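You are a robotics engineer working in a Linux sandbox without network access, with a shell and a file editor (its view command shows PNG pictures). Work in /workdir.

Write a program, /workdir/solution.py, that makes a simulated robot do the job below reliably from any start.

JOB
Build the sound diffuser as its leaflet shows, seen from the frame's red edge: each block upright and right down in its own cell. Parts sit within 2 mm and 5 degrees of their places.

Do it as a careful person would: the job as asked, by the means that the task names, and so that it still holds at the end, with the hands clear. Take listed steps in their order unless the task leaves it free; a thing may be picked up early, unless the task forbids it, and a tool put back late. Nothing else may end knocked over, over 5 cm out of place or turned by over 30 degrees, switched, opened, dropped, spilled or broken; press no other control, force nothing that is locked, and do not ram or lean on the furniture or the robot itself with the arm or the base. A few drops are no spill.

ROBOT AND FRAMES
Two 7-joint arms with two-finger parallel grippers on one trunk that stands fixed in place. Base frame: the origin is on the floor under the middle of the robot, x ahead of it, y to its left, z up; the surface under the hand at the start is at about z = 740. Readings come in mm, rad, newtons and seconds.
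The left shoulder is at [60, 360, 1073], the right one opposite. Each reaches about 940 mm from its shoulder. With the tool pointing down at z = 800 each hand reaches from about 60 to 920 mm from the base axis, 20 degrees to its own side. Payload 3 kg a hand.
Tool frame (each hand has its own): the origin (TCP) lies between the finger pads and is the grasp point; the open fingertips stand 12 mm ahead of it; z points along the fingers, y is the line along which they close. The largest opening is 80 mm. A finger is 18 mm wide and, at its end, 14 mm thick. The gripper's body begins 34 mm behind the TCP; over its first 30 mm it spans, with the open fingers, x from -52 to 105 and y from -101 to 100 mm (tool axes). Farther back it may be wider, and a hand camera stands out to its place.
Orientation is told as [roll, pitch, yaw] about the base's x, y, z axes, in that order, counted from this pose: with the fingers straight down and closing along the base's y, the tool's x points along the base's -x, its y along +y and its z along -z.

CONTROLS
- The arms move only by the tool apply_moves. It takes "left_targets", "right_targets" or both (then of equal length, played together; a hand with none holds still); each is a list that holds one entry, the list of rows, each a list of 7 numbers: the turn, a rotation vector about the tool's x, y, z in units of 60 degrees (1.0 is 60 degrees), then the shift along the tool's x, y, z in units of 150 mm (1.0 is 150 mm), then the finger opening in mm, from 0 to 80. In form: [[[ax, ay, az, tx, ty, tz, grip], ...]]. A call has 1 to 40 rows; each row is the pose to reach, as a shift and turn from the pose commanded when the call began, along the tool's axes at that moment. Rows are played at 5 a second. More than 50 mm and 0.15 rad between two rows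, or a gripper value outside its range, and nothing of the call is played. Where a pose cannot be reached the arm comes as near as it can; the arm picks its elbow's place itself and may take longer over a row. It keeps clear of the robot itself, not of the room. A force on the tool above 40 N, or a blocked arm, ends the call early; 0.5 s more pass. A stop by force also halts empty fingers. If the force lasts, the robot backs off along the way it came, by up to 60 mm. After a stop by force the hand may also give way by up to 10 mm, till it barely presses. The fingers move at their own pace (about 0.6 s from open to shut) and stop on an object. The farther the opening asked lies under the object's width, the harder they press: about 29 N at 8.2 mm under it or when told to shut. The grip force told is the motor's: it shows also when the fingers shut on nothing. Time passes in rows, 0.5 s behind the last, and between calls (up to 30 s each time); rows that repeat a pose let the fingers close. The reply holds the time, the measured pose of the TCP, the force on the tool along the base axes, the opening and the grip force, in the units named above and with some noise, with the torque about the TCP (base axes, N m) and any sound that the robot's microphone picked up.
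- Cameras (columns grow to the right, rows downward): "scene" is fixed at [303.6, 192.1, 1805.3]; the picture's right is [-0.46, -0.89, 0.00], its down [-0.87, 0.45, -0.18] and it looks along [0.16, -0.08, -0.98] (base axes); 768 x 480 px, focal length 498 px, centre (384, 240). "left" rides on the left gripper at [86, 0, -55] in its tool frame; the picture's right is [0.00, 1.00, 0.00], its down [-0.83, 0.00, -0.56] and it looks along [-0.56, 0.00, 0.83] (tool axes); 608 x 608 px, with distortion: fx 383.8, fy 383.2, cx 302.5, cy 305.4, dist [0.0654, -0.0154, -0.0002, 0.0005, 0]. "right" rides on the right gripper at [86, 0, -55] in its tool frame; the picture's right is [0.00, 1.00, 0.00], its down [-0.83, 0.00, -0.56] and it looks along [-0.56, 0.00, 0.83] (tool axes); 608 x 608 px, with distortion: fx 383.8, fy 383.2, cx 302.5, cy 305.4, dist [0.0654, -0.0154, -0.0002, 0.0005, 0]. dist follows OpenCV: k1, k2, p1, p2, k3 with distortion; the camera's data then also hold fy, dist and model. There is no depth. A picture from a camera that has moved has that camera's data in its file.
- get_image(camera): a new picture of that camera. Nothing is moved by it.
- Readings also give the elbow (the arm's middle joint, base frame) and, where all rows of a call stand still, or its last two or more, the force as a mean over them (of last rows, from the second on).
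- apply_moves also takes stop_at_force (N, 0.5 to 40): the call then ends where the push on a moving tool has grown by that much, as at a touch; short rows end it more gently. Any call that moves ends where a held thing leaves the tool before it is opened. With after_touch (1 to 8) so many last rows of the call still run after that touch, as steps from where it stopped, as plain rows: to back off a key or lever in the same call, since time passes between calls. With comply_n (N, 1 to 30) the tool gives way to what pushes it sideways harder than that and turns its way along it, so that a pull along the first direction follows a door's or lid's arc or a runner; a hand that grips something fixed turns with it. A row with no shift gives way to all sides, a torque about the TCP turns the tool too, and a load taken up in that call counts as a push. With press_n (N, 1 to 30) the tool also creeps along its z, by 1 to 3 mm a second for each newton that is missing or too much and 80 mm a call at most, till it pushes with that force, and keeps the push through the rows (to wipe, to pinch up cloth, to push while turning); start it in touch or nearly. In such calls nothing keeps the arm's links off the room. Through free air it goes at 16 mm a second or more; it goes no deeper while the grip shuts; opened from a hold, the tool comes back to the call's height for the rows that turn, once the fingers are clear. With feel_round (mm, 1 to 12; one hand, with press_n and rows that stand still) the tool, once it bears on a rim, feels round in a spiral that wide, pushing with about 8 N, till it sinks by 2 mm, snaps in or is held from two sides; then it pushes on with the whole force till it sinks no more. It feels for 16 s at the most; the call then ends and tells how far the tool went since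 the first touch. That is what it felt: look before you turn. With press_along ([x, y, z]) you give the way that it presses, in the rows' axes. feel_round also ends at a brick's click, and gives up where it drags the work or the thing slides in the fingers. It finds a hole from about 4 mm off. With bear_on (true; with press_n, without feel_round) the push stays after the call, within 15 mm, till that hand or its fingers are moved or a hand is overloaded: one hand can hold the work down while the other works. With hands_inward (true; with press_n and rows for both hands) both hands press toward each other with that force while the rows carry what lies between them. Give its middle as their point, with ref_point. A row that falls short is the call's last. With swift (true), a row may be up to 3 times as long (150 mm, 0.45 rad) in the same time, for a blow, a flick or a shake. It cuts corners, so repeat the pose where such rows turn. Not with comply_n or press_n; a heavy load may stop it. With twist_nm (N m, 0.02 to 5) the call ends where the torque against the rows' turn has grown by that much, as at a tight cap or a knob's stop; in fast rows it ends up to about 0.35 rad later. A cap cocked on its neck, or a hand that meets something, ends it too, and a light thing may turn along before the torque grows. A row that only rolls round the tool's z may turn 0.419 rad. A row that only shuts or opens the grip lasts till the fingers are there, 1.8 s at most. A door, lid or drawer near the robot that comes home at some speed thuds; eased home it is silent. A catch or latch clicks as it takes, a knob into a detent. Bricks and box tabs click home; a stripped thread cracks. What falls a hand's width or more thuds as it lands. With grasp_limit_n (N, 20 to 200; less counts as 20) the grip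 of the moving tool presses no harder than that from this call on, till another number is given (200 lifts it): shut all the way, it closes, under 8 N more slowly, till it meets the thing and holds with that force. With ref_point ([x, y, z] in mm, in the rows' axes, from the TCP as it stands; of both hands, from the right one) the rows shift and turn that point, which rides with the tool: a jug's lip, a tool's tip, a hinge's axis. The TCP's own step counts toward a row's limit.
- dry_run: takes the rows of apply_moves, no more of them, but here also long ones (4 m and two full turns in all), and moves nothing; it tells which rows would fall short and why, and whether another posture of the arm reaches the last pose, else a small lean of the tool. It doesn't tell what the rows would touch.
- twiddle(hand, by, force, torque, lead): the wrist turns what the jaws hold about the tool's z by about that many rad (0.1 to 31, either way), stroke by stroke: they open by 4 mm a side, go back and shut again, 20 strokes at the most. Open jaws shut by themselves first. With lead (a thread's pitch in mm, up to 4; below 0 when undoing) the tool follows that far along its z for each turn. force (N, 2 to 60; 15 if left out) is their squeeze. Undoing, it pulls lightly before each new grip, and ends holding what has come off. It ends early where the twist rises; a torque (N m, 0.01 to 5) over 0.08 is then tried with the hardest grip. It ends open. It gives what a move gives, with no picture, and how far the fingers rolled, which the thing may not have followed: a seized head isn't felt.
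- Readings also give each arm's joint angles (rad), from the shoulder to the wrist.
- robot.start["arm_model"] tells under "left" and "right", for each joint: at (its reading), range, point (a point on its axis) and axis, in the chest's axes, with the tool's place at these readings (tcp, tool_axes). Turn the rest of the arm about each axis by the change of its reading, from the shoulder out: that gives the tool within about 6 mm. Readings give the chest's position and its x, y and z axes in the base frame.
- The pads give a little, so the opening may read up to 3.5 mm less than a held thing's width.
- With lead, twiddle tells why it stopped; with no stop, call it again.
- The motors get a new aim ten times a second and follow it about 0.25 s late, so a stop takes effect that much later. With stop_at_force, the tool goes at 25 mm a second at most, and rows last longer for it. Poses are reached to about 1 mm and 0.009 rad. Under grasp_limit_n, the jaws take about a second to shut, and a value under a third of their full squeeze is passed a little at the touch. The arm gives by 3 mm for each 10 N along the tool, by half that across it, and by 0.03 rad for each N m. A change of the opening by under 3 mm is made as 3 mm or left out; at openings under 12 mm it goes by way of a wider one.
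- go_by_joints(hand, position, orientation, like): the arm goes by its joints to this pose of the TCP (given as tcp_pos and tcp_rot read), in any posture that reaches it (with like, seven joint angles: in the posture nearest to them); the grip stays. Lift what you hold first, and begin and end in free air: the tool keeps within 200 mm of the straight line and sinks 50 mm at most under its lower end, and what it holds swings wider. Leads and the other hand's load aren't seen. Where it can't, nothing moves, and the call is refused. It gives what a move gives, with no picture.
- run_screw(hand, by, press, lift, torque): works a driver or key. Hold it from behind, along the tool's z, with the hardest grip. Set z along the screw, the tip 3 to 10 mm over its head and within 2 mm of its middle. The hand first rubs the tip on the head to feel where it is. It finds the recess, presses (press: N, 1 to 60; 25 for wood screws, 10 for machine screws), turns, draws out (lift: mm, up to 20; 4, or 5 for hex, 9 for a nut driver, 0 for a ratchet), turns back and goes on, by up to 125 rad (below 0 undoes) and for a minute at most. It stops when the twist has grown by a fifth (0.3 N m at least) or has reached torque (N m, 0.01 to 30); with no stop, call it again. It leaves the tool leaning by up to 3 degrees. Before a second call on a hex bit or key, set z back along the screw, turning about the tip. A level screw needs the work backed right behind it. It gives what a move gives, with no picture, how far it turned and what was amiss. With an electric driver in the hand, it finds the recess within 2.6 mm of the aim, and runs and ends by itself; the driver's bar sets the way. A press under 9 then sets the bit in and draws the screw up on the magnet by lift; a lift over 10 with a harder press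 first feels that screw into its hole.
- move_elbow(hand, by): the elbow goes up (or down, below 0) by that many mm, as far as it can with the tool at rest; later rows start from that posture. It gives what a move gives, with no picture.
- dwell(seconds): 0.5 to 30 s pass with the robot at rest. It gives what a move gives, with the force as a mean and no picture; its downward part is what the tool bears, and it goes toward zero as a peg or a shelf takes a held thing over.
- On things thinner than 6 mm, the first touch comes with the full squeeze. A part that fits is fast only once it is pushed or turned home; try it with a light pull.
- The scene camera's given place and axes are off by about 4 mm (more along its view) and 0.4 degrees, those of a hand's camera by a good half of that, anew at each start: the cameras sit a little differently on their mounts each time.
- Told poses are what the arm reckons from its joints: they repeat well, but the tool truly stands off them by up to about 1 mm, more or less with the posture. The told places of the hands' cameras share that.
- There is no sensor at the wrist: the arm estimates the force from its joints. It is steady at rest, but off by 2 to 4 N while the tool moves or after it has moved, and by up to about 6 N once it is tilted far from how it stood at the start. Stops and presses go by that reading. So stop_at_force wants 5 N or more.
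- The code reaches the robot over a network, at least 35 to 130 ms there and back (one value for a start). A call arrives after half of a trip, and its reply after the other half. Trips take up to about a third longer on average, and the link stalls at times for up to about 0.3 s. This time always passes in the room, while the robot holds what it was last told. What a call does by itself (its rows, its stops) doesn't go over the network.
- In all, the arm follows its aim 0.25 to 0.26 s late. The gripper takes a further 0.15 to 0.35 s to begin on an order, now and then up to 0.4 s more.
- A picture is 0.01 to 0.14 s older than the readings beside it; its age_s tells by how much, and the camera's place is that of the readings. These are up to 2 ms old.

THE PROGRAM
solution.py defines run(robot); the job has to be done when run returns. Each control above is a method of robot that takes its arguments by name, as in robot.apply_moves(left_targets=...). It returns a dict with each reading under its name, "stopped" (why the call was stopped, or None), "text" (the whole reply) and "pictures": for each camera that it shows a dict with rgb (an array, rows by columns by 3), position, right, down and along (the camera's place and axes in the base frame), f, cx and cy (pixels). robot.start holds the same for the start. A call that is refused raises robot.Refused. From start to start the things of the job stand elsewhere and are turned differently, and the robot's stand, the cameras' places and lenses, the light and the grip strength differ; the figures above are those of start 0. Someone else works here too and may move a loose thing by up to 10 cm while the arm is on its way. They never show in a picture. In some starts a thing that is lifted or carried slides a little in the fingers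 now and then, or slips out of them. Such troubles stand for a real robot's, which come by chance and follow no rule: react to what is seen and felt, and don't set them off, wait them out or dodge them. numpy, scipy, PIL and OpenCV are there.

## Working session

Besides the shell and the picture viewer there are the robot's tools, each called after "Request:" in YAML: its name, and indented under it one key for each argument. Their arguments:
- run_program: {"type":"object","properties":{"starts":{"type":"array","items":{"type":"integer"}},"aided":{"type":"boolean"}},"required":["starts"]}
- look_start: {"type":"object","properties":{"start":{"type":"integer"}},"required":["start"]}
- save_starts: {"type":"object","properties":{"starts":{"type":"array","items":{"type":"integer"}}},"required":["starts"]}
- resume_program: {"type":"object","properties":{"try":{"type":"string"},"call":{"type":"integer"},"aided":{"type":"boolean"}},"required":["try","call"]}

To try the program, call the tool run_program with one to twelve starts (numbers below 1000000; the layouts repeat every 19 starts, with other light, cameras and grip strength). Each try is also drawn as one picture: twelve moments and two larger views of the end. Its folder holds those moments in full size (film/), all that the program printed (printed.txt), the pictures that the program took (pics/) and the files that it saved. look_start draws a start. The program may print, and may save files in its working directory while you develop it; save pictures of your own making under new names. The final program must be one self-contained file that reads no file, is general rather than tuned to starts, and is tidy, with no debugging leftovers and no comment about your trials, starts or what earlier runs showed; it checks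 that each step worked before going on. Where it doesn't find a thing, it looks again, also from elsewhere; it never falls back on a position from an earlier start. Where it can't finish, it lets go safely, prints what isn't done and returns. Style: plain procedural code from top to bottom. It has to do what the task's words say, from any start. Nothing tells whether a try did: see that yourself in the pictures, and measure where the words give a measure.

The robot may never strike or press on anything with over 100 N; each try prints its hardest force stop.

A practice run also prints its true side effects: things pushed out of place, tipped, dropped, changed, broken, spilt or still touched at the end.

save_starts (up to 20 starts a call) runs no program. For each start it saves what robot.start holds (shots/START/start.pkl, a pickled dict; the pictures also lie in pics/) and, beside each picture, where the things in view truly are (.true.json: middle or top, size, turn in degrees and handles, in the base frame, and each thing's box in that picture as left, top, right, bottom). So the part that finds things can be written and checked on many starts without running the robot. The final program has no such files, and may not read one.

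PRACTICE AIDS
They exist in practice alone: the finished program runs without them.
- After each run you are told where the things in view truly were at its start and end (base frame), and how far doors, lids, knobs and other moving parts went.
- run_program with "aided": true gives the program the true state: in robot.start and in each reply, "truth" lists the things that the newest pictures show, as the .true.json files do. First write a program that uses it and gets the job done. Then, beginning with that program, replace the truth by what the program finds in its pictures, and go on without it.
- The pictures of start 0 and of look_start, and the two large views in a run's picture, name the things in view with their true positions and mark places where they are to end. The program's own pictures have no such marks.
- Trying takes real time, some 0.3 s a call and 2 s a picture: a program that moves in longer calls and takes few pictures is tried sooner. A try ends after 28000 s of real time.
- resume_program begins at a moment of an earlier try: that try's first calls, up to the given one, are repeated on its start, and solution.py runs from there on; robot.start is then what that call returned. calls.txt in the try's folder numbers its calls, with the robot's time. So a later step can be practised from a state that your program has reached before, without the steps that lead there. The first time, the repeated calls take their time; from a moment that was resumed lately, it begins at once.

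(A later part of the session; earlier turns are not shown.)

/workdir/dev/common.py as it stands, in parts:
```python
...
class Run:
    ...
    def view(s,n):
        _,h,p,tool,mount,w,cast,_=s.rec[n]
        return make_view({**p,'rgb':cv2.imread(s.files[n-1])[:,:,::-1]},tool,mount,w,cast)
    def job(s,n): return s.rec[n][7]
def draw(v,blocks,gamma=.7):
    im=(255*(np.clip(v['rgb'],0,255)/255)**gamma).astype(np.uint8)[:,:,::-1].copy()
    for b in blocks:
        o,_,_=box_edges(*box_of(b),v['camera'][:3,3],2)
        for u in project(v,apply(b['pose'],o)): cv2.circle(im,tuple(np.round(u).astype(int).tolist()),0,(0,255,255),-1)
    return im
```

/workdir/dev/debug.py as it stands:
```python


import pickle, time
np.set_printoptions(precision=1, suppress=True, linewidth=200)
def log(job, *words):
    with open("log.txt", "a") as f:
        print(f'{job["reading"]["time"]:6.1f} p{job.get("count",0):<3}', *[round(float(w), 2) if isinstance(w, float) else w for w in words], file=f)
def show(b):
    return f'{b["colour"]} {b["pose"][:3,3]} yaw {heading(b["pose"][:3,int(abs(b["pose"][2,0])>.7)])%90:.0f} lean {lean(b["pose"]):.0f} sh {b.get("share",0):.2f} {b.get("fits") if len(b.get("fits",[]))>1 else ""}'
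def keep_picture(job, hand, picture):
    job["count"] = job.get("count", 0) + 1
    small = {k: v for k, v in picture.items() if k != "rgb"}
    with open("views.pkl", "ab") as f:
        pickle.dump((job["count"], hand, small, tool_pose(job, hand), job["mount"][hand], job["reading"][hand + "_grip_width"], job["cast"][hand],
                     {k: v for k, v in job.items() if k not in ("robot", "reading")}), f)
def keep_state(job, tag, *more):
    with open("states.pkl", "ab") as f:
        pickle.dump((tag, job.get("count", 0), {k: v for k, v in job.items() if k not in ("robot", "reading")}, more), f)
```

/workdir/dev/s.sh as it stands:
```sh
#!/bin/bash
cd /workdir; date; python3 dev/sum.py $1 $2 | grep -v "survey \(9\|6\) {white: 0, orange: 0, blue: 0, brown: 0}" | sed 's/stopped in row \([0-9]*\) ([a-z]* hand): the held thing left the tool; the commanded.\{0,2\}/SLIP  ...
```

Request:
run_program:
  starts: [54,55,56,58,59,60,61,62,63,64,65,66]

```text
start 54: the program ran to its end; ended at 897 s after 525 calls; force stops 0; side effects: none; picture: runs/036_start54/film.png
truly, at the start (base frame, mm): white diffuser block middle [319.0, 10.0, 768.0], turned 89.0 degrees; white diffuser block middle [344.0, -168.0, 768.0], turned -128.0 degrees; white diffuser block middle [336.0, 192.0, 768.0], turned -93.0 degrees; white diffuser block middle [336.0, -278.0, 768.0], turned -90.0 degrees; orange diffuser block middle [336.0, 118.0, 782.0], turned -87.0 degrees; orange diffuser block middle [336.0, -352.0, 782.0], turned -93.0 degrees; orange diffuser block middle [411.0, 192.0, 782.0], turned -90.0 degrees; orange diffuser block middle [411.0, -278.0, 782.0], turned -87.0 degrees; orange diffuser block middle [411.0, 118.0, 782.0], turned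 -94.0 degrees; blue diffuser block middle [411.0, -352.0, 796.0], turned -90.0 degrees; blue diffuser block middle [477.0, 220.0, 796.0], turned -59.0 degrees; blue diffuser block middle [486.0, -278.0, 796.0], turned -94.0 degrees; blue diffuser block middle [486.0, 118.0, 796.0], turned -90.0 degrees; blue diffuser block middle [486.0, -352.0, 796.0], turned -87.0 degrees; brown diffuser block middle [561.0, 192.0, 810.0], turned -94.0 degrees; brown diffuser block middle [561.0, -278.0, 810.0], turned -90.0 degrees
truly, at the end (base frame, mm): white diffuser block middle [517.0, -59.0, 777.0], turned 0.0 degrees; white diffuser block middle [475.0, -100.0, 777.0], turned -90.0 degrees; white diffuser block middle [559.0, -17.0, 777.0], turned -90.0 degrees; white diffuser block middle [559.0, -185.0, 777.0], turned -180.0 degrees; orange diffuser block middle [559.0, -101.0, 791.0], turned -90.0 degrees; orange diffuser block middle [516.0, -186.0, 791.0], turned -180.0 degrees; orange diffuser block middle [516.0, 26.0, 791.0], turned 0.0 degrees; orange diffuser block middle [474.0, -143.0, 791.0], turned -90.0 degrees; orange diffuser block middle [475.0, -16.0, 791.0], turned -90.0 degrees; blue diffuser block middle [559.0, -142.0, 805.0], turned -90.0 degrees; blue diffuser block middle [559.0, 25.0, 805.0], turned -90.0 degrees; blue diffuser block middle [516.0, -100.0, 805.0], turned -89.0 degrees; blue diffuser block middle [475.0, -59.0, 805.0], turned -90.0 degrees; blue diffuser block middle [475.0, -186.0, 805.0], turned -90.0 degrees; brown diffuser block middle [475.0, 26.0, 819.0], turned -90.0 degrees; brown diffuser block middle [559.0, -58.0, 819.0], turned -90.0 degrees
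The diffuser is built.

start 55: the program ran to its end; ended at 780 s after 458 calls; force stops 0; side effects: none; picture: runs/036_start55/film.png
truly, at the start (base frame, mm): white diffuser block middle [486.0, 35.0, 768.0], turned -90.0 degrees; white diffuser block middle [486.0, 192.0, 768.0], turned -93.0 degrees; white diffuser block middle [486.0, -278.0, 768.0], turned -90.0 degrees; orange diffuser block middle [486.0, 118.0, 782.0], turned -87.0 degrees; orange diffuser block middle [477.0, -361.0, 782.0], turned 72.0 degrees; orange diffuser block middle [561.0, 216.0, 782.0], turned -134.0 degrees; orange diffuser block middle [568.0, -264.0, 782.0], turned 50.0 degrees; orange diffuser block middle [561.0, 118.0, 782.0], turned -94.0 degrees; blue diffuser block middle [561.0, -352.0, 796.0], turned -90.0 degrees; blue diffuser block middle [636.0, 192.0, 796.0], turned -87.0 degrees; blue diffuser block middle [636.0, -278.0, 796.0], turned -94.0 degrees; blue diffuser block middle [636.0, 118.0, 796.0], turned -90.0 degrees; blue diffuser block middle [636.0, -352.0, 796.0], turned -87.0 degrees; brown diffuser block middle [711.0, 192.0, 810.0], turned -94.0 degrees; brown diffuser block middle [711.0, -278.0, 810.0], turned -90.0 degrees; brown diffuser block middle [710.0, 96.0, 810.0], turned 114.0 degrees
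truly, at the end (base frame, mm): white diffuser block middle [666.0, -59.0, 777.0], turned -180.0 degrees; white diffuser block middle [624.0, -100.0, 777.0], turned -90.0 degrees; white diffuser block middle [708.0, -16.0, 777.0], turned 0.0 degrees; white diffuser block middle [708.0, -185.0, 777.0], turned 0.0 degrees; orange diffuser block middle [709.0, -101.0, 791.0], turned 0.0 degrees; orange diffuser block middle [667.0, -186.0, 791.0], turned 90.0 degrees; orange diffuser block middle [666.0, 26.0, 791.0], turned 0.0 degrees; orange diffuser block middle [624.0, -143.0, 791.0], turned 90.0 degrees; orange diffuser block middle [625.0, -17.0, 791.0], turned -90.0 degrees; blue diffuser block middle [709.0, -144.0, 805.0], turned -90.0 degrees; blue diffuser block middle [708.0, 26.0, 805.0], turned 180.0 degrees; blue diffuser block middle [666.0, -101.0, 805.0], turned -90.0 degrees; blue diffuser block middle [624.0, -58.0, 805.0], turned -90.0 degrees; blue diffuser block middle [624.0, -185.0, 805.0], turned -90.0 degrees; brown diffuser block middle [624.0, 26.0, 819.0], turned -91.0 degrees; brown diffuser block middle [708.0, -59.0, 819.0], turned -90.0 degrees
The diffuser is built.

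start 56: the program ran to its end; ended at 810 s after 463 calls; force stops 0; side effects: none; picture: runs/036_start56/film.png
truly, at the start (base frame, mm): white diffuser block middle [349.0, 57.0, 768.0], turned -118.0 degrees; white diffuser block middle [333.0, -133.0, 768.0], turned 75.0 degrees; white diffuser block middle [336.0, 242.0, 768.0], turned -93.0 degrees; white diffuser block middle [336.0, -228.0, 768.0], turned -90.0 degrees; orange diffuser block middle [336.0, 168.0, 782.0], turned -87.0 degrees; orange diffuser block middle [336.0, -302.0, 782.0], turned -93.0 degrees; orange diffuser block middle [411.0, 242.0, 782.0], turned -90.0 degrees; orange diffuser block middle [411.0, -228.0, 782.0], turned -87.0 degrees; orange diffuser block middle [411.0, 168.0, 782.0], turned -94.0 degrees; blue diffuser block middle [411.0, -302.0, 796.0], turned -90.0 degrees; blue diffuser block middle [486.0, 242.0, 796.0], turned -87.0 degrees; blue diffuser block middle [486.0, -228.0, 796.0], turned -94.0 degrees; blue diffuser block middle [486.0, 168.0, 796.0], turned -90.0 degrees; blue diffuser block middle [486.0, -302.0, 796.0], turned -87.0 degrees; brown diffuser block middle [561.0, 242.0, 810.0], turned -94.0 degrees; brown diffuser block middle [561.0, -228.0, 810.0], turned -90.0 degrees
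truly, at the end (base frame, mm): white diffuser block middle [516.0, -9.0, 777.0], turned 180.0 degrees; white diffuser block middle [474.0, -51.0, 777.0], turned 180.0 degrees; white diffuser block middle [559.0, 34.0, 777.0], turned -90.0 degrees; white diffuser block middle [559.0, -136.0, 777.0], turned 180.0 degrees; orange diffuser block middle [474.0, 34.0, 791.0], turned 0.0 degrees; orange diffuser block middle [517.0, -136.0, 791.0], turned -180.0 degrees; orange diffuser block middle [516.0, 76.0, 791.0], turned 0.0 degrees; orange diffuser block middle [475.0, -93.0, 791.0], turned 0.0 degrees; orange diffuser block middle [559.0, -50.0, 791.0], turned -89.0 degrees; blue diffuser block middle [559.0, -93.0, 805.0], turned -90.0 degrees; blue diffuser block middle [559.0, 76.0, 805.0], turned -90.0 degrees; blue diffuser block middle [516.0, -51.0, 805.0], turned -90.0 degrees; blue diffuser block middle [474.0, -8.0, 805.0], turned -90.0 degrees; blue diffuser block middle [474.0, -136.0, 805.0], turned -90.0 degrees; brown diffuser block middle [474.0, 76.0, 819.0], turned -91.0 degrees; brown diffuser block middle [559.0, -9.0, 819.0], turned -90.0 degrees
The diffuser is built.

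start 58: the program ran to its end; ended at 797 s after 457 calls; force stops 0; side effects: none; picture: runs/036_start58/film.png
truly, at the start (base frame, mm): white diffuser block middle [480.0, -100.0, 768.0], turned -59.0 degrees; white diffuser block middle [486.0, -295.0, 768.0], turned -87.0 degrees; white diffuser block middle [458.0, 135.0, 768.0], turned -146.0 degrees; white diffuser block middle [486.0, -378.0, 768.0], turned -90.0 degrees; orange diffuser block middle [486.0, 18.0, 782.0], turned -87.0 degrees; orange diffuser block middle [496.0, -464.0, 782.0], turned -74.0 degrees; orange diffuser block middle [581.0, 136.0, 782.0], turned 178.0 degrees; orange diffuser block middle [561.0, -378.0, 782.0], turned -87.0 degrees; orange diffuser block middle [561.0, 18.0, 782.0], turned -94.0 degrees; blue diffuser block middle [561.0, -452.0, 796.0], turned -90.0 degrees; blue diffuser block middle [636.0, 92.0, 796.0], turned -87.0 degrees; blue diffuser block middle [636.0, -378.0, 796.0], turned -94.0 degrees; blue diffuser block middle [636.0, 18.0, 796.0], turned -90.0 degrees; blue diffuser block middle [636.0, -452.0, 796.0], turned -87.0 degrees; brown diffuser block middle [711.0, 92.0, 810.0], turned -94.0 degrees; brown diffuser block middle [711.0, -378.0, 810.0], turned -90.0 degrees
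truly, at the end (base frame, mm): white diffuser block middle [666.0, -158.0, 777.0], turned 0.0 degrees; white diffuser block middle [625.0, -201.0, 777.0], turned 0.0 degrees; white diffuser block middle [708.0, -116.0, 777.0], turned 180.0 degrees; orange diffuser block middle [667.0, -285.0, 791.0], turned -180.0 degrees; orange diffuser block middle [667.0, -74.0, 791.0], turned -90.0 degrees; orange diffuser block middle [625.0, -243.0, 791.0], turned -90.0 degrees; orange diffuser block middle [624.0, -116.0, 791.0], turned -90.0 degrees; blue diffuser block middle [625.0, -285.0, 805.0], turned -90.0 degrees; blue diffuser block middle [709.0, -74.0, 805.0], turned -91.0 degrees; blue diffuser block middle [667.0, -201.0, 805.0], turned -90.0 degrees; blue diffuser block middle [624.0, -158.0, 805.0], turned -90.0 degrees; blue diffuser block middle [709.0, -243.0, 805.0], turned -90.0 degrees; brown diffuser block middle [624.0, -74.0, 819.0], turned -90.0 degrees; brown diffuser block middle [709.0, -159.0, 819.0], turned -90.0 degrees; brown diffuser block middle [667.0, -117.0, 819.0], turned -90.0 degrees; brown diffuser block middle [667.0, -243.0, 819.0], turned -90.0 degrees
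The diffuser is built.

start 59: the program ran to its end; ended at 712 s after 414 calls; force stops 0; side effects: none; picture: runs/036_start59/film.png
truly, at the start (base frame, mm): white diffuser block middle [325.0, 80.0, 768.0], turned 176.0 degrees; white diffuser block middle [346.0, -108.0, 768.0], turned -151.0 degrees; white diffuser block middle [290.0, 248.0, 768.0], turned 164.0 degrees; white diffuser block middle [347.0, -205.0, 768.0], turned 99.0 degrees; orange diffuser block middle [336.0, 168.0, 782.0], turned -87.0 degrees; orange diffuser block middle [336.0, -302.0, 782.0], turned -94.0 degrees; orange diffuser block middle [411.0, 242.0, 782.0], turned -90.0 degrees; orange diffuser block middle [411.0, -228.0, 782.0], turned -87.0 degrees; orange diffuser block middle [411.0, 168.0, 782.0], turned -94.0 degrees; blue diffuser block middle [411.0, -302.0, 796.0], turned -90.0 degrees; blue diffuser block middle [486.0, 242.0, 796.0], turned -87.0 degrees; blue diffuser block middle [486.0, -228.0, 796.0], turned -94.0 degrees; blue diffuser block middle [486.0, 168.0, 796.0], turned -90.0 degrees; blue diffuser block middle [486.0, -302.0, 796.0], turned -87.0 degrees; brown diffuser block middle [561.0, 242.0, 810.0], turned -94.0 degrees; brown diffuser block middle [561.0, -228.0, 810.0], turned -90.0 degrees
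truly, at the end (base frame, mm): white diffuser block middle [516.0, -9.0, 777.0], turned 91.0 degrees; white diffuser block middle [474.0, -52.0, 777.0], turned -180.0 degrees; white diffuser block middle [559.0, 34.0, 777.0], turned 180.0 degrees; white diffuser block middle [558.0, -136.0, 777.0], turned 90.0 degrees; orange diffuser block middle [559.0, -51.0, 791.0], turned -90.0 degrees; orange diffuser block middle [517.0, -136.0, 791.0], turned -180.0 degrees; orange diffuser block middle [517.0, 76.0, 791.0], turned 0.0 degrees; orange diffuser block middle [474.0, -93.0, 791.0], turned -90.0 degrees; orange diffuser block middle [474.0, 33.0, 791.0], turned -90.0 degrees; blue diffuser block middle [474.0, -136.0, 805.0], turned -90.0 degrees; blue diffuser block middle [558.0, 76.0, 805.0], turned -90.0 degrees; blue diffuser block middle [516.0, -51.0, 805.0], turned -90.0 degrees; blue diffuser block middle [474.0, -10.0, 805.0], turned -90.0 degrees; blue diffuser block middle [558.0, -93.0, 805.0], turned -90.0 degrees; brown diffuser block middle [474.0, 76.0, 819.0], turned -90.0 degrees; brown diffuser block middle [559.0, -9.0, 819.0], turned -90.0 degrees
The diffuser is built.

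start 60: the program ran to its end; ended at 781 s after 452 calls; force stops 0; side effects: none; picture: runs/036_start60/film.png
truly, at the start (base frame, mm): white diffuser block middle [436.0, 35.0, 768.0], turned -90.0 degrees; white diffuser block middle [436.0, -195.0, 768.0], turned -87.0 degrees; white diffuser block middle [417.0, 202.0, 768.0], turned -30.0 degrees; white diffuser block middle [436.0, -278.0, 768.0], turned -90.0 degrees; orange diffuser block middle [436.0, 118.0, 782.0], turned -87.0 degrees; orange diffuser block middle [436.0, -352.0, 782.0], turned -93.0 degrees; orange diffuser block middle [511.0, 192.0, 782.0], turned -90.0 degrees; orange diffuser block middle [500.0, -269.0, 782.0], turned -66.0 degrees; orange diffuser block middle [511.0, 118.0, 782.0], turned -94.0 degrees; blue diffuser block middle [511.0, -352.0, 796.0], turned -90.0 degrees; blue diffuser block middle [586.0, 192.0, 796.0], turned -87.0 degrees; blue diffuser block middle [586.0, -278.0, 796.0], turned -94.0 degrees; blue diffuser block middle [584.0, 98.0, 796.0], turned 79.0 degrees; blue diffuser block middle [586.0, -352.0, 796.0], turned -87.0 degrees; brown diffuser block middle [661.0, 192.0, 810.0], turned -94.0 degrees; brown diffuser block middle [661.0, -278.0, 810.0], turned -90.0 degrees
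truly, at the end (base frame, mm): white diffuser block middle [616.0, -58.0, 777.0], turned 180.0 degrees; white diffuser block middle [575.0, -101.0, 777.0], turned -90.0 degrees; white diffuser block middle [659.0, -16.0, 777.0], turned 90.0 degrees; white diffuser block middle [659.0, -185.0, 777.0], turned 0.0 degrees; orange diffuser block middle [659.0, -101.0, 791.0], turned 0.0 degrees; orange diffuser block middle [617.0, -185.0, 791.0], turned -90.0 degrees; orange diffuser block middle [616.0, 26.0, 791.0], turned 0.0 degrees; orange diffuser block middle [574.0, -144.0, 791.0], turned 0.0 degrees; orange diffuser block middle [575.0, -17.0, 791.0], turned -90.0 degrees; blue diffuser block middle [659.0, -143.0, 805.0], turned -90.0 degrees; blue diffuser block middle [659.0, 25.0, 805.0], turned -91.0 degrees; blue diffuser block middle [616.0, -101.0, 805.0], turned -91.0 degrees; blue diffuser block middle [575.0, -58.0, 805.0], turned 90.0 degrees; blue diffuser block middle [575.0, -186.0, 805.0], turned -90.0 degrees; brown diffuser block middle [575.0, 26.0, 819.0], turned -90.0 degrees; brown diffuser block middle [658.0, -59.0, 819.0], turned -90.0 degrees
The diffuser is built.

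start 61: the program ran to its end; ended at 734 s after 412 calls; force stops 0; side effects: none; picture: runs/036_start61/film.png
truly, at the start (base frame, mm): white diffuser block middle [367.0, -87.0, 768.0], turned -8.0 degrees; white diffuser block middle [362.0, 136.0, 768.0], turned -166.0 degrees; white diffuser block middle [386.0, -378.0, 768.0], turned -90.0 degrees; orange diffuser block middle [386.0, 18.0, 782.0], turned -87.0 degrees; orange diffuser block middle [386.0, -452.0, 782.0], turned -93.0 degrees; orange diffuser block middle [461.0, 92.0, 782.0], turned -90.0 degrees; orange diffuser block middle [461.0, -378.0, 782.0], turned -87.0 degrees; orange diffuser block middle [462.0, 1.0, 782.0], turned -121.0 degrees; blue diffuser block middle [461.0, -452.0, 796.0], turned -90.0 degrees; blue diffuser block middle [536.0, 92.0, 796.0], turned -87.0 degrees; blue diffuser block middle [536.0, -378.0, 796.0], turned -94.0 degrees; blue diffuser block middle [536.0, 18.0, 796.0], turned -90.0 degrees; blue diffuser block middle [536.0, -452.0, 796.0], turned -87.0 degrees; brown diffuser block middle [611.0, 92.0, 810.0], turned -94.0 degrees; brown diffuser block middle [611.0, -378.0, 810.0], turned -90.0 degrees; brown diffuser block middle [611.0, 18.0, 810.0], turned -87.0 degrees
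truly, at the end (base frame, mm): white diffuser block middle [566.0, -159.0, 777.0], turned -90.0 degrees; white diffuser block middle [524.0, -201.0, 777.0], turned -90.0 degrees; white diffuser block middle [609.0, -117.0, 777.0], turned -90.0 degrees; white diffuser block middle [609.0, -286.0, 777.0], turned -180.0 degrees; orange diffuser block middle [524.0, -116.0, 791.0], turned -90.0 degrees; orange diffuser block middle [566.0, -286.0, 791.0], turned 180.0 degrees; orange diffuser block middle [567.0, -74.0, 791.0], turned 0.0 degrees; orange diffuser block middle [524.0, -243.0, 791.0], turned -91.0 degrees; orange diffuser block middle [609.0, -201.0, 791.0], turned 180.0 degrees; blue diffuser block middle [609.0, -243.0, 805.0], turned -90.0 degrees; blue diffuser block middle [608.0, -74.0, 805.0], turned -91.0 degrees; blue diffuser block middle [567.0, -201.0, 805.0], turned -90.0 degrees; blue diffuser block middle [524.0, -158.0, 805.0], turned -90.0 degrees; blue diffuser block middle [525.0, -285.0, 805.0], turned -90.0 degrees; brown diffuser block middle [525.0, -74.0, 819.0], turned -90.0 degrees; brown diffuser block middle [609.0, -158.0, 819.0], turned -90.0 degrees
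The diffuser is built.

start 62: the program ran to its end; ended at 643 s after 380 calls; force stops 0; side effects: none; picture: runs/036_start62/film.png
truly, at the start (base frame, mm): white diffuser block middle [392.0, -123.0, 768.0], turned -65.0 degrees; white diffuser block middle [410.0, -239.0, 768.0], turned -128.0 degrees; white diffuser block middle [386.0, 92.0, 768.0], turned -93.0 degrees; white diffuser block middle [393.0, -352.0, 768.0], turned 48.0 degrees; orange diffuser block middle [386.0, 18.0, 782.0], turned -87.0 degrees; orange diffuser block middle [386.0, -452.0, 782.0], turned -93.0 degrees; orange diffuser block middle [461.0, 92.0, 782.0], turned -90.0 degrees; orange diffuser block middle [459.0, -356.0, 782.0], turned 75.0 degrees; orange diffuser block middle [461.0, 18.0, 782.0], turned -94.0 degrees; blue diffuser block middle [461.0, -452.0, 796.0], turned -90.0 degrees; blue diffuser block middle [536.0, 92.0, 796.0], turned -87.0 degrees; blue diffuser block middle [536.0, -378.0, 796.0], turned -94.0 degrees; blue diffuser block middle [536.0, 18.0, 796.0], turned -90.0 degrees; blue diffuser block middle [536.0, -452.0, 796.0], turned -87.0 degrees; brown diffuser block middle [611.0, 92.0, 810.0], turned -94.0 degrees; brown diffuser block middle [611.0, -378.0, 810.0], turned -90.0 degrees
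truly, at the end (base frame, mm): white diffuser block middle [566.0, -158.0, 777.0], turned -90.0 degrees; white diffuser block middle [524.0, -201.0, 777.0], turned -90.0 degrees; white diffuser block middle [608.0, -116.0, 777.0], turned -90.0 degrees; white diffuser block middle [608.0, -286.0, 777.0], turned 0.0 degrees; orange diffuser block middle [608.0, -201.0, 791.0], turned -90.0 degrees; orange diffuser block middle [566.0, -286.0, 791.0], turned 180.0 degrees; orange diffuser block middle [567.0, -74.0, 791.0], turned -1.0 degrees; orange diffuser block middle [525.0, -243.0, 791.0], turned 90.0 degrees; orange diffuser block middle [524.0, -116.0, 791.0], turned -90.0 degrees; blue diffuser block middle [609.0, -244.0, 805.0], turned -90.0 degrees; blue diffuser block middle [608.0, -74.0, 805.0], turned -91.0 degrees; blue diffuser block middle [567.0, -201.0, 805.0], turned -90.0 degrees; blue diffuser block middle [525.0, -159.0, 805.0], turned -90.0 degrees; blue diffuser block middle [525.0, -286.0, 805.0], turned -90.0 degrees; brown diffuser block middle [524.0, -74.0, 819.0], turned -90.0 degrees; brown diffuser block middle [609.0, -159.0, 819.0], turned -90.0 degrees
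The diffuser is built.

start 63: the program ran to its end; ended at 709 s after 428 calls; force stops 0; side effects: none; picture: runs/036_start63/film.png
truly, at the start (base frame, mm): white diffuser block middle [330.0, -120.0, 768.0], turned -7.0 degrees; white diffuser block middle [317.0, -237.0, 768.0], turned -6.0 degrees; white diffuser block middle [336.0, 92.0, 768.0], turned -93.0 degrees; orange diffuser block middle [336.0, 18.0, 782.0], turned -87.0 degrees; orange diffuser block middle [411.0, 92.0, 782.0], turned -90.0 degrees; orange diffuser block middle [427.0, -373.0, 782.0], turned -165.0 degrees; orange diffuser block middle [411.0, 18.0, 782.0], turned -94.0 degrees; blue diffuser block middle [411.0, -452.0, 796.0], turned -90.0 degrees; blue diffuser block middle [485.0, 118.0, 796.0], turned -70.0 degrees; blue diffuser block middle [486.0, -378.0, 796.0], turned -94.0 degrees; blue diffuser block middle [486.0, 18.0, 796.0], turned -90.0 degrees; blue diffuser block middle [486.0, -452.0, 796.0], turned -87.0 degrees; brown diffuser block middle [561.0, 92.0, 810.0], turned -94.0 degrees; brown diffuser block middle [561.0, -378.0, 810.0], turned -90.0 degrees; brown diffuser block middle [561.0, 18.0, 810.0], turned -87.0 degrees; brown diffuser block middle [561.0, -452.0, 810.0], turned -94.0 degrees
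truly, at the end (base frame, mm): white diffuser block middle [516.0, -159.0, 777.0], turned 0.0 degrees; white diffuser block middle [475.0, -201.0, 777.0], turned 0.0 degrees; white diffuser block middle [559.0, -117.0, 777.0], turned -90.0 degrees; white diffuser block middle [559.0, -286.0, 777.0], turned -90.0 degrees; orange diffuser block middle [559.0, -201.0, 791.0], turned -180.0 degrees; orange diffuser block middle [517.0, -286.0, 791.0], turned -180.0 degrees; orange diffuser block middle [516.0, -75.0, 791.0], turned 0.0 degrees; orange diffuser block middle [474.0, -243.0, 791.0], turned 180.0 degrees; orange diffuser block middle [474.0, -117.0, 791.0], turned -90.0 degrees; blue diffuser block middle [475.0, -159.0, 805.0], turned -90.0 degrees; blue diffuser block middle [558.0, -75.0, 805.0], turned -90.0 degrees; blue diffuser block middle [559.0, -243.0, 805.0], turned -90.0 degrees; blue diffuser block middle [517.0, -201.0, 805.0], turned -90.0 degrees; blue diffuser block middle [474.0, -285.0, 805.0], turned -90.0 degrees; brown diffuser block middle [474.0, -74.0, 819.0], turned -90.0 degrees; brown diffuser block middle [559.0, -159.0, 819.0], turned -90.0 degrees
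The diffuser is built.

start 64: the program ran to its end; ended at 689 s after 405 calls; force stops 0; side effects: none; picture: runs/036_start64/film.png
truly, at the start (base frame, mm): white diffuser block middle [386.0, -15.0, 768.0], turned -90.0 degrees; white diffuser block middle [365.0, 154.0, 768.0], turned -116.0 degrees; white diffuser block middle [386.0, -328.0, 768.0], turned -90.0 degrees; orange diffuser block middle [386.0, 68.0, 782.0], turned -87.0 degrees; orange diffuser block middle [355.0, -412.0, 782.0], turned -127.0 degrees; orange diffuser block middle [461.0, 142.0, 782.0], turned -90.0 degrees; orange diffuser block middle [450.0, -305.0, 782.0], turned -45.0 degrees; orange diffuser block middle [461.0, 68.0, 782.0], turned -94.0 degrees; blue diffuser block middle [461.0, -402.0, 796.0], turned -90.0 degrees; blue diffuser block middle [536.0, 142.0, 796.0], turned -87.0 degrees; blue diffuser block middle [536.0, -328.0, 796.0], turned -94.0 degrees; blue diffuser block middle [533.0, 51.0, 796.0], turned 83.0 degrees; blue diffuser block middle [536.0, -402.0, 796.0], turned -87.0 degrees; brown diffuser block middle [611.0, 142.0, 810.0], turned -94.0 degrees; brown diffuser block middle [611.0, -328.0, 810.0], turned -90.0 degrees; brown diffuser block middle [611.0, 68.0, 810.0], turned -87.0 degrees
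truly, at the end (base frame, mm): white diffuser block middle [566.0, -108.0, 777.0], turned -180.0 degrees; white diffuser block middle [524.0, -151.0, 777.0], turned -90.0 degrees; white diffuser block middle [609.0, -66.0, 777.0], turned 0.0 degrees; white diffuser block middle [609.0, -236.0, 777.0], turned 180.0 degrees; orange diffuser block middle [608.0, -150.0, 791.0], turned -90.0 degrees; orange diffuser block middle [567.0, -236.0, 791.0], turned 180.0 degrees; orange diffuser block middle [567.0, -24.0, 791.0], turned 0.0 degrees; orange diffuser block middle [524.0, -192.0, 791.0], turned 0.0 degrees; orange diffuser block middle [524.0, -66.0, 791.0], turned -90.0 degrees; blue diffuser block middle [609.0, -193.0, 805.0], turned -90.0 degrees; blue diffuser block middle [609.0, -25.0, 805.0], turned -90.0 degrees; blue diffuser block middle [567.0, -150.0, 805.0], turned -90.0 degrees; blue diffuser block middle [525.0, -108.0, 805.0], turned 90.0 degrees; blue diffuser block middle [525.0, -235.0, 805.0], turned -90.0 degrees; brown diffuser block middle [524.0, -24.0, 819.0], turned -90.0 degrees; brown diffuser block middle [609.0, -109.0, 819.0], turned -90.0 degrees
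The diffuser is built.

start 65: the program ran to its end; ended at 745 s after 443 calls; force stops 0; side effects: none; picture: runs/036_start65/film.png
truly, at the start (base frame, mm): white diffuser block middle [445.0, -61.0, 768.0], turned -160.0 degrees; white diffuser block middle [428.0, -206.0, 768.0], turned -120.0 degrees; white diffuser block middle [409.0, 176.0, 768.0], turned 16.0 degrees; white diffuser block middle [442.0, -322.0, 768.0], turned 16.0 degrees; orange diffuser block middle [436.0, 68.0, 782.0], turned -87.0 degrees; orange diffuser block middle [436.0, -402.0, 782.0], turned -93.0 degrees; orange diffuser block middle [515.0, 165.0, 782.0], turned 99.0 degrees; orange diffuser block middle [511.0, -328.0, 782.0], turned -87.0 degrees; orange diffuser block middle [511.0, 68.0, 782.0], turned -94.0 degrees; blue diffuser block middle [511.0, -402.0, 796.0], turned -90.0 degrees; blue diffuser block middle [586.0, 142.0, 796.0], turned -87.0 degrees; blue diffuser block middle [586.0, -328.0, 796.0], turned -94.0 degrees; blue diffuser block middle [586.0, 68.0, 796.0], turned -90.0 degrees; blue diffuser block middle [586.0, -402.0, 796.0], turned -87.0 degrees; brown diffuser block middle [661.0, 142.0, 810.0], turned -94.0 degrees; brown diffuser block middle [655.0, -316.0, 810.0], turned -64.0 degrees
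truly, at the end (base frame, mm): white diffuser block middle [616.0, -109.0, 777.0], turned 90.0 degrees; white diffuser block middle [574.0, -151.0, 777.0], turned -90.0 degrees; white diffuser block middle [658.0, -67.0, 777.0], turned 0.0 degrees; white diffuser block middle [658.0, -236.0, 777.0], turned 0.0 degrees; orange diffuser block middle [574.0, -193.0, 791.0], turned -90.0 degrees; orange diffuser block middle [616.0, -236.0, 791.0], turned 180.0 degrees; orange diffuser block middle [617.0, -24.0, 791.0], turned 180.0 degrees; orange diffuser block middle [574.0, -66.0, 791.0], turned -90.0 degrees; blue diffuser block middle [659.0, -194.0, 805.0], turned -90.0 degrees; blue diffuser block middle [658.0, -25.0, 805.0], turned -90.0 degrees; blue diffuser block middle [617.0, -151.0, 805.0], turned -90.0 degrees; blue diffuser block middle [574.0, -109.0, 805.0], turned -90.0 degrees; blue diffuser block middle [574.0, -235.0, 805.0], turned -90.0 degrees; brown diffuser block middle [574.0, -24.0, 819.0], turned -90.0 degrees; brown diffuser block middle [659.0, -108.0, 819.0], turned -90.0 degrees; brown diffuser block middle [617.0, -67.0, 819.0], turned -90.0 degrees
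The diffuser is built.

start 66: the program ran to its end; ended at 935 s after 569 calls; force stops 0; side effects: none; picture: runs/036_start66/film.png
truly, at the start (base frame, mm): white diffuser block middle [489.0, -72.0, 768.0], turned -80.0 degrees; white diffuser block middle [461.0, -262.0, 768.0], turned -58.0 degrees; white diffuser block middle [421.0, 161.0, 763.0], turned 180.0 degrees; white diffuser block middle [486.0, -328.0, 768.0], turned -90.0 degrees; orange diffuser block middle [486.0, 68.0, 782.0], turned -87.0 degrees; orange diffuser block middle [440.0, -415.0, 782.0], turned -26.0 degrees; orange diffuser block middle [561.0, 142.0, 782.0], turned -90.0 degrees; orange diffuser block middle [561.0, -328.0, 782.0], turned -87.0 degrees; orange diffuser block middle [561.0, 68.0, 782.0], turned -94.0 degrees; blue diffuser block middle [561.0, -402.0, 796.0], turned -90.0 degrees; blue diffuser block middle [636.0, 142.0, 796.0], turned -87.0 degrees; blue diffuser block middle [636.0, -328.0, 796.0], turned -94.0 degrees; blue diffuser block middle [636.0, 68.0, 796.0], turned -90.0 degrees; blue diffuser block middle [636.0, -402.0, 796.0], turned -87.0 degrees; brown diffuser block middle [711.0, 142.0, 810.0], turned -94.0 degrees; brown diffuser block middle [711.0, -328.0, 810.0], turned -90.0 degrees
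truly, at the end (base frame, mm): white diffuser block middle [709.0, -66.0, 777.0], turned 0.0 degrees; white diffuser block middle [625.0, -151.0, 777.0], turned 0.0 degrees; white diffuser block middle [666.0, -108.0, 778.0], turned 90.0 degrees; white diffuser block middle [708.0, -235.0, 777.0], turned -180.0 degrees; orange diffuser block middle [624.0, -193.0, 791.0], turned -90.0 degrees; orange diffuser block middle [666.0, -235.0, 791.0], turned -90.0 degrees; orange diffuser block middle [709.0, -151.0, 791.0], turned -90.0 degrees; orange diffuser block middle [667.0, -24.0, 791.0], turned -90.0 degrees; orange diffuser block middle [624.0, -66.0, 791.0], turned -90.0 degrees; blue diffuser block middle [708.0, -193.0, 805.0], turned -90.0 degrees; blue diffuser block middle [709.0, -24.0, 805.0], turned -90.0 degrees; blue diffuser block middle [666.0, -151.0, 805.0], turned -90.0 degrees; blue diffuser block middle [625.0, -109.0, 805.0], turned -90.0 degrees; blue diffuser block middle [625.0, -235.0, 805.0], turned -90.0 degrees; brown diffuser block middle [623.0, -23.0, 819.0], turned -90.0 degrees; brown diffuser block middle [709.0, -108.0, 819.0], turned -90.0 degrees
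The diffuser is built.
```

```bash
cd /workdir && dev/s.sh '036_*' 9 | grep -v " T " ; sed -n 1,75p runs/036_start66/log.txt | grep -v "line up\|  hold\|frame 0\|calibrated\|leaflet\|found [ob]" | cut -c1-190
```

```text
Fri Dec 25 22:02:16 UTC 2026
36_start54 transfers 22 downs 19 rim 1 weak frame fits 1
 218.4 p44 move ended left SLIP row 11 -205.2 59.3 -50.4] 3.17
 387.0 p76 move ended left SLIP row 7  [-170.3 -100.5 -59.6] 55.46
 454.2 p87 move ended left SLIP row 6  [-160.1 -72.2 -70.3] 53.14
36_start55 transfers 21 downs 22 rim 2 weak frame fits 1
 272.8 p55 look orange [ 476.1 -359.4 781.7] yaw 73 lean 0 sh 0.00 [-0.2 1. 0. ]
36_start56 transfers 21 downs 20 rim 1 weak frame fits 0
 84.9 p23 look white [ 332.5 -133.3 768.5] yaw 75 lean 0 sh -0.18 [-0.3 0.4 -0. ]
 555.6 p99 move ended right SLIP row 4  5. -152.6 -49.7] 3.34
36_start58 transfers 20 downs 20 rim 2 weak frame fits 1
 262.9 p50 look orange [562.5 17.6 782.1] yaw 86 lean 0 sh -0.46 [ 2. -0.5 0. ]
 410.1 p73 move ended right SLIP row 6  9.1 -446. 0. ] 13.52
36_start59 transfers 18 downs 19 rim 1 weak frame fits 1
36_start60 transfers 21 downs 21 rim 1 weak frame fits 1
 122.1 p29 look white [ 436.8 -195.2 769. ] yaw 3 lean 0 sh -0.36 [ 1.4 -0.3 0. ]
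36_start61 transfers 19 downs 18 rim 0 weak frame fits 0
 193.5 p38 look white [361.9 136.9 768.5] yaw 14 lean 0 sh 0.31 [-0. 0.5 -0. ]
 455.4 p78 move ended right SLIP row 13 -196.6 -26.3 -88.9] 0.33
36_start62 transfers 18 downs 19 rim 1 weak frame fits 0
36_start63 transfers 19 downs 24 rim 5 weak frame fits 0
36_start64 transfers 19 downs 19 rim 0 weak frame fits 0
36_start65 transfers 20 downs 21 rim 1 weak frame fits 0
36_start66 transfers 25 downs 39 rim 13 weak frame fits 0
 91.9 p21 found white [422.6 161.6 770.2] yaw 89 lean 90 sh 0.94 True
 97.8 p22 look white [419.7 163.1 770.2] yaw 89 lean 85 sh 0.59 [-2.9 1.5 0. ]
 103.8 p23 look white [419.9 163. 770.9] yaw 89 lean 85 sh 0.33 [ 0.2 -0.1 0.7]
 110.8 p24 hold 0.31 SLID 0.3 55 15 [ 4.5 -0.3 1.7] [ 0.1 15.4 -0.1]
 120.4 p26 hold 0.57 SLID 0.85 -25 0 [-0. 0.4 -0.5] [ 0.2 -21.9 -0.1]
 124.1 p26 FALLBACK True [ 485.2 -172.5 769.6] 90.0
 126.1 p27 hold 0.62 SLID 0.12 55 15 [ 0.7 -0.2 -0.9] [-0.1 -0.2 -0.1]
 136.9 p29 FALLBACK True [ 515.2 -172.6 769.6] 90.0
  37.9 p9     elbow left [-90.0, 361.9, 1362.8] [-76.9, 341.0, 1369.1] None [ 0.2 -0.4 -0.7]
  59.0 p17  mat (np.float64(-230.0), np.float64(-318.0), np.float64(318.0))
  59.0 p17    still 0.93 [-1.1 -0.3  0. ] 0.07
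  72.0 p18    above white [ 485.4 -327.2  768.6] yaw 90 lean 0 sh 1.00  [0.9 0.1 0. ]
  72.0 p18    found white [ 485.4 -327.2  768.6] yaw 90 lean 0 sh 0.87  False
  73.3 p19    above white [ 460.3 -261.1  768.6] yaw 32 lean 0 sh 0.86  [0.5 0.7 0. ]
  73.3 p19    found white [ 460.3 -261.1  768.6] yaw 32 lean 0 sh 0.84  False
  75.3 p20    above white [488.9 -71.3 768.6] yaw 10 lean 0 sh 1.00  [1.2 1.  0. ]
  75.3 p20    found white [488.9 -71.3 768.6] yaw 10 lean 0 sh 0.80  False
  91.9 p21    above white [422.6 161.6 770.2] yaw 89 lean 90 sh 0.86  [1.9 1.4 6.1]
  91.9 p21    found white [422.6 161.6 770.2] yaw 89 lean 90 sh 0.94  True
  91.9 p21  survey 6 {'white': 0, 'orange': 0, 'blue': 0, 'brown': 0}
  91.9 p21  TRANSFER right white [422.6 161.6 770.2] yaw 89 lean 90 sh 0.94  grasp [-7.  0.  0.] yaw -1 tilt 90 to (array([ 485.3, -142.5,  769.6]), 90) 0
  97.8 p22    look white [419.7 163.1 770.2] yaw 89 lean 85 sh 0.59  [-2.9  1.5  0. ]
 103.8 p23    look white [419.9 163.  770.9] yaw 89 lean 85 sh 0.33  [ 0.2 -0.1  0.7]
 105.1 p23    grip 38.4 21.3 [-0.3  0.5 -0.4]
 117.2 p25  move ended right stopped in row 3 (right hand): the force on the tool changed by as much as  [-0.1 -0.4 15.6] 0.28
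 117.2 p25    down [ 1.  -0.4  6.6] [-1.5, -0.1, -0.6]
 118.4 p25  move ended right stopped in row 3 (right hand): the force on the tool changed by as much as  [-0.3  0.3 15.5] 0.11
 118.4 p25    down [ 0.7 -0.1  6.5] [-1.0, -1.1, 2.6]
 121.9 p26  move ended right stopped in row 3 (right hand): the force on the tool changed by as much as  [-0.   0.1 15.7] 0.38
 121.9 p26    down [-0.1  0.5  6.7] [0.1, 0.3, 1.8]
 123.1 p26  move ended right stopped in row 3 (right hand): the force on the tool changed by as much as  [-0.1  0.  15.5] 0.16
 123.1 p26    down [-0.2  0.5  6.5] [-0.7, 0.1, 3.0]
 124.1 p26    FALLBACK True [ 485.2 -172.5  769.6] 90.0
 130.6 p28  move ended right stopped in row 3 (right hand): the force on the tool changed by as much as  [-0.  -0.  15.2] 0.44
 130.6 p28    down [-0.1  0.2  6.2] [-0.9, -0.7, 1.2]
 131.7 p28  move ended right stopped in row 3 (right hand): the force on the tool changed by as much as  [ 0.1  0.1 15.1] 0.0
 131.7 p28    down [0.  0.3 6.1] [-0.5, -0.3, 0.9]
 134.8 p29  move ended right stopped in row 3 (right hand): the force on the tool changed by as much as  [-0.3 -0.1 15.2] 0.4
 134.8 p29    down [-0.2  0.1  6.2] [-0.1, -1.5, 1.2]
 136.0 p29  move ended right stopped in row 3 (right hand): the force on the tool changed by as much as  [ 0.1 -0.  15.2] 0.0
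 136.0 p29    down [-0.1  0.1  6.2] [-0.6, 0.1, 1.5]
 136.9 p29    FALLBACK True [ 515.2 -172.6  769.6] 90.0
 142.6 p31  move ended right stopped in row 3 (right hand): the force on the tool changed by as much as  [ 0.4 -0.1 15.4] 0.2
 142.6 p31    down [ 0.3 -0.   6.4] [-2.5, -1.6, 1.0]
 143.8 p31  move ended right stopped in row 3 (right hand): the force on the tool changed by as much as  [ 0.2  0.1 15.4] 0.11
 143.8 p31    down [0.5 0.1 6.4] [-1.6, -0.6, 0.5]
 147.0 p32  move ended right stopped in row 3 (right hand): the force on the tool changed by as much as  [-0.1 -0.1 15.2] 0.23
 147.0 p32    down [-0.1 -0.1  6.3] [0.2, 1.0, 1.1]
 148.2 p32  move ended right stopped in row 3 (right hand): the force on the tool changed by as much as  [-0.3  0.1 15.2] 0.24
 148.2 p32    down [-0.4  0.   6.1] [-1.0, 1.2, 1.6]
 149.1 p32    FALLBACK True [ 515.3 -142.6  769.6] 90.0
 155.6 p34  move ended right stopped in row 3 (right hand): the force on the tool changed by as much as  [ 0.1 -0.2 11. ] 0.3
 155.6 p34    down [-2.6 -0.3  2. ] [-0.2, 0.1, 1.2]
 156.9 p34  move ended right stopped in row 3 (right hand): the force on the tool changed by as much as  [ 0.2  0.2 10.9] 0.11
```

```bash
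cd /workdir && sed -n 75,260p runs/036_start66/log.txt | grep "white\|FALLB\|survey" | cut -c1-200; cd dev; cat > t42.py <<'EOF'
from common import *
R=Run(sys.argv[1]); ns=list(map(int,sys.argv[2:])); ims=[]
for n in ns:
    j=R.job(n+1); v=R.view(n); ims.append(cv2.resize(draw(v,[b for b in j['blocks'] if b['colour']=='white']),(500,500)))
while len(ims)%3: ims.append(ims[0]*0)
cv2.imwrite('/workdir/tmp/a.png',np.vstack([np.hstack(ims[i:i+3]) for i in range(0,len(ims),3)]))
EOF
python3 t42.py 036_start66 21 22 23 24 25 35
```

```text
 159.6 p35    look white [ 514.9 -143.6  769.6] yaw 1 lean 90 sh 0.65  [-0.4 -1.  -0. ]
 161.3 p36    above white [ 516.1 -144.   768.6] yaw 0 lean 0 sh -0.60  [ 1.2 -0.4 -1. ]
 177.2 p42  survey 6 {'white': 0, 'orange': 0, 'blue': 0, 'brown': 0}
 183.0 p42  TRANSFER right white [487.8 -72.1 768.6] yaw 10 lean 0 sh 0.81  grasp [ 0.  0. 11.] yaw 10 tilt 0 to (2, 4) 90
 187.0 p43    look white [488.2 -71.2 768.6] yaw 11 lean 0 sh 0.96  [ 0.4  0.9 -0. ]
 192.8 p44    look white [488.4 -71.1 768.6] yaw 10 lean 0 sh 0.85  [ 0.2  0.1 -0. ]
 211.6 p47    look white [708.6 -66.9 777.6] yaw 0 lean 0 sh 0.94  [ 1.  -0.3 -0. ]
 211.6 p47  TRANSFER right white [ 460.2 -261.7  768.6] yaw 32 lean 0 sh 0.86  grasp [ 0.  0. 11.] yaw -58 tilt 0 to (0, 2) 0
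 217.5 p48    look white [ 460.1 -260.4  768.6] yaw 32 lean 0 sh 0.90  [-0.1  1.3  0. ]
 223.3 p49    look white [ 460.6 -261.3  768.6] yaw 32 lean 0 sh 0.93  [ 0.5 -0.9  0. ]
 224.4 p50    look white [ 460.2 -261.1  768.6] yaw 32 lean 0 sh 0.80  [-0.4  0.3 -0. ]
 241.5 p53    look white [ 623.4 -150.3  777.6] yaw 0 lean 0 sh 0.83  [0.4 0.7 0. ]
 241.5 p53  TRANSFER right white [ 485.  -327.3  768.6] yaw 89 lean 0 sh 0.90  grasp [ 0.  0. 16.] yaw -1 tilt 0 to (2, 0) -90
 244.8 p54    look white [ 484.6 -327.5  768.6] yaw 89 lean 0 sh 0.96  [-0.4 -0.2  0. ]
 250.4 p55    look white [ 485.  -327.   768.6] yaw 90 lean 0 sh 0.86  [0.4 0.5 0. ]
 271.6 p58    look white [ 707.7 -235.8  777.6] yaw 90 lean 0 sh 0.94  [ 0.3 -0.2  0. ]
 298.8 p63  TRANSFER right white [ 515.6 -144.4  769.6] yaw 90 lean 90 sh 0.70  grasp [-7.  0.  0.] yaw 0 tilt 90 to (array([485.4, -82.5, 769.6]), 90) 0
 304.4 p64    look white [ 514.8 -143.4  769.6] yaw 2 lean 90 sh 0.67  [-0.7  1.   0. ]
 310.4 p65    look white [ 510.9 -143.   769.6] yaw 2 lean 90 sh 0.65  [-3.9  0.5 -0. ]
 311.5 p66    look white [ 510.9 -142.8  769.6] yaw 1 lean 90 sh 0.78  [ 0.1  0.2 -0. ]
 323.3 p69    look white [487.3 -82.4 769.6] yaw 90 lean 90 sh 0.61  [1.9 0.2 0. ]
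 325.2 p70    above white [488.7 -82.1 768.6] yaw 0 lean 0 sh -0.60  [ 1.5  0.2 -1. ]
 373.0 p80  TRANSFER right white [487.3 -82.4 769.6] yaw 90 lean 90 sh 0.61  grasp [-14.   0.  14.] yaw 90 tilt 30 to (array([485.7,  97.5, 768.6]), 0) 0
 379.5 p81    look white [488.5 -82.7 769.6] yaw 90 lean 90 sh 0.76  [ 1.2 -0.3 -0. ]
 385.9 p82    look white [489.3 -82.6 769.6] yaw 90 lean 90 sh 0.71  [0.8 0.1 0. ]
 387.0 p83    look white [489.3 -82.4 769.6] yaw 90 lean 90 sh 0.50  [-0.   0.2 -0. ]
 406.3 p86    look white [487.8  98.1 768.6] yaw 89 lean 0 sh 0.86  [ 2.1  0.6 -0. ]
 409.6 p87    above white [488.2  98.6 769.6] yaw 89 lean 90 sh -0.60  [0.4 0.5 1. ]
 409.6 p87  TRANSFER right white [487.8  98.1 768.6] yaw 89 lean 0 sh 0.86  grasp [ 0.  0. 11.] yaw -1 tilt 0 to (1, 3) 0
 413.4 p88    look white [488.2  98.7 768.6] yaw 90 lean 0 sh 0.96  [0.4 0.6 0. ]
 419.3 p89    look white [488.5  98.5 768.6] yaw 90 lean 0 sh 0.53  [ 0.2 -0.2  0. ]
 438.9 p92    look white [ 665.9 -107.9  777.6] yaw 90 lean 0 sh 0.78  [0.6 0.8 0. ]
```

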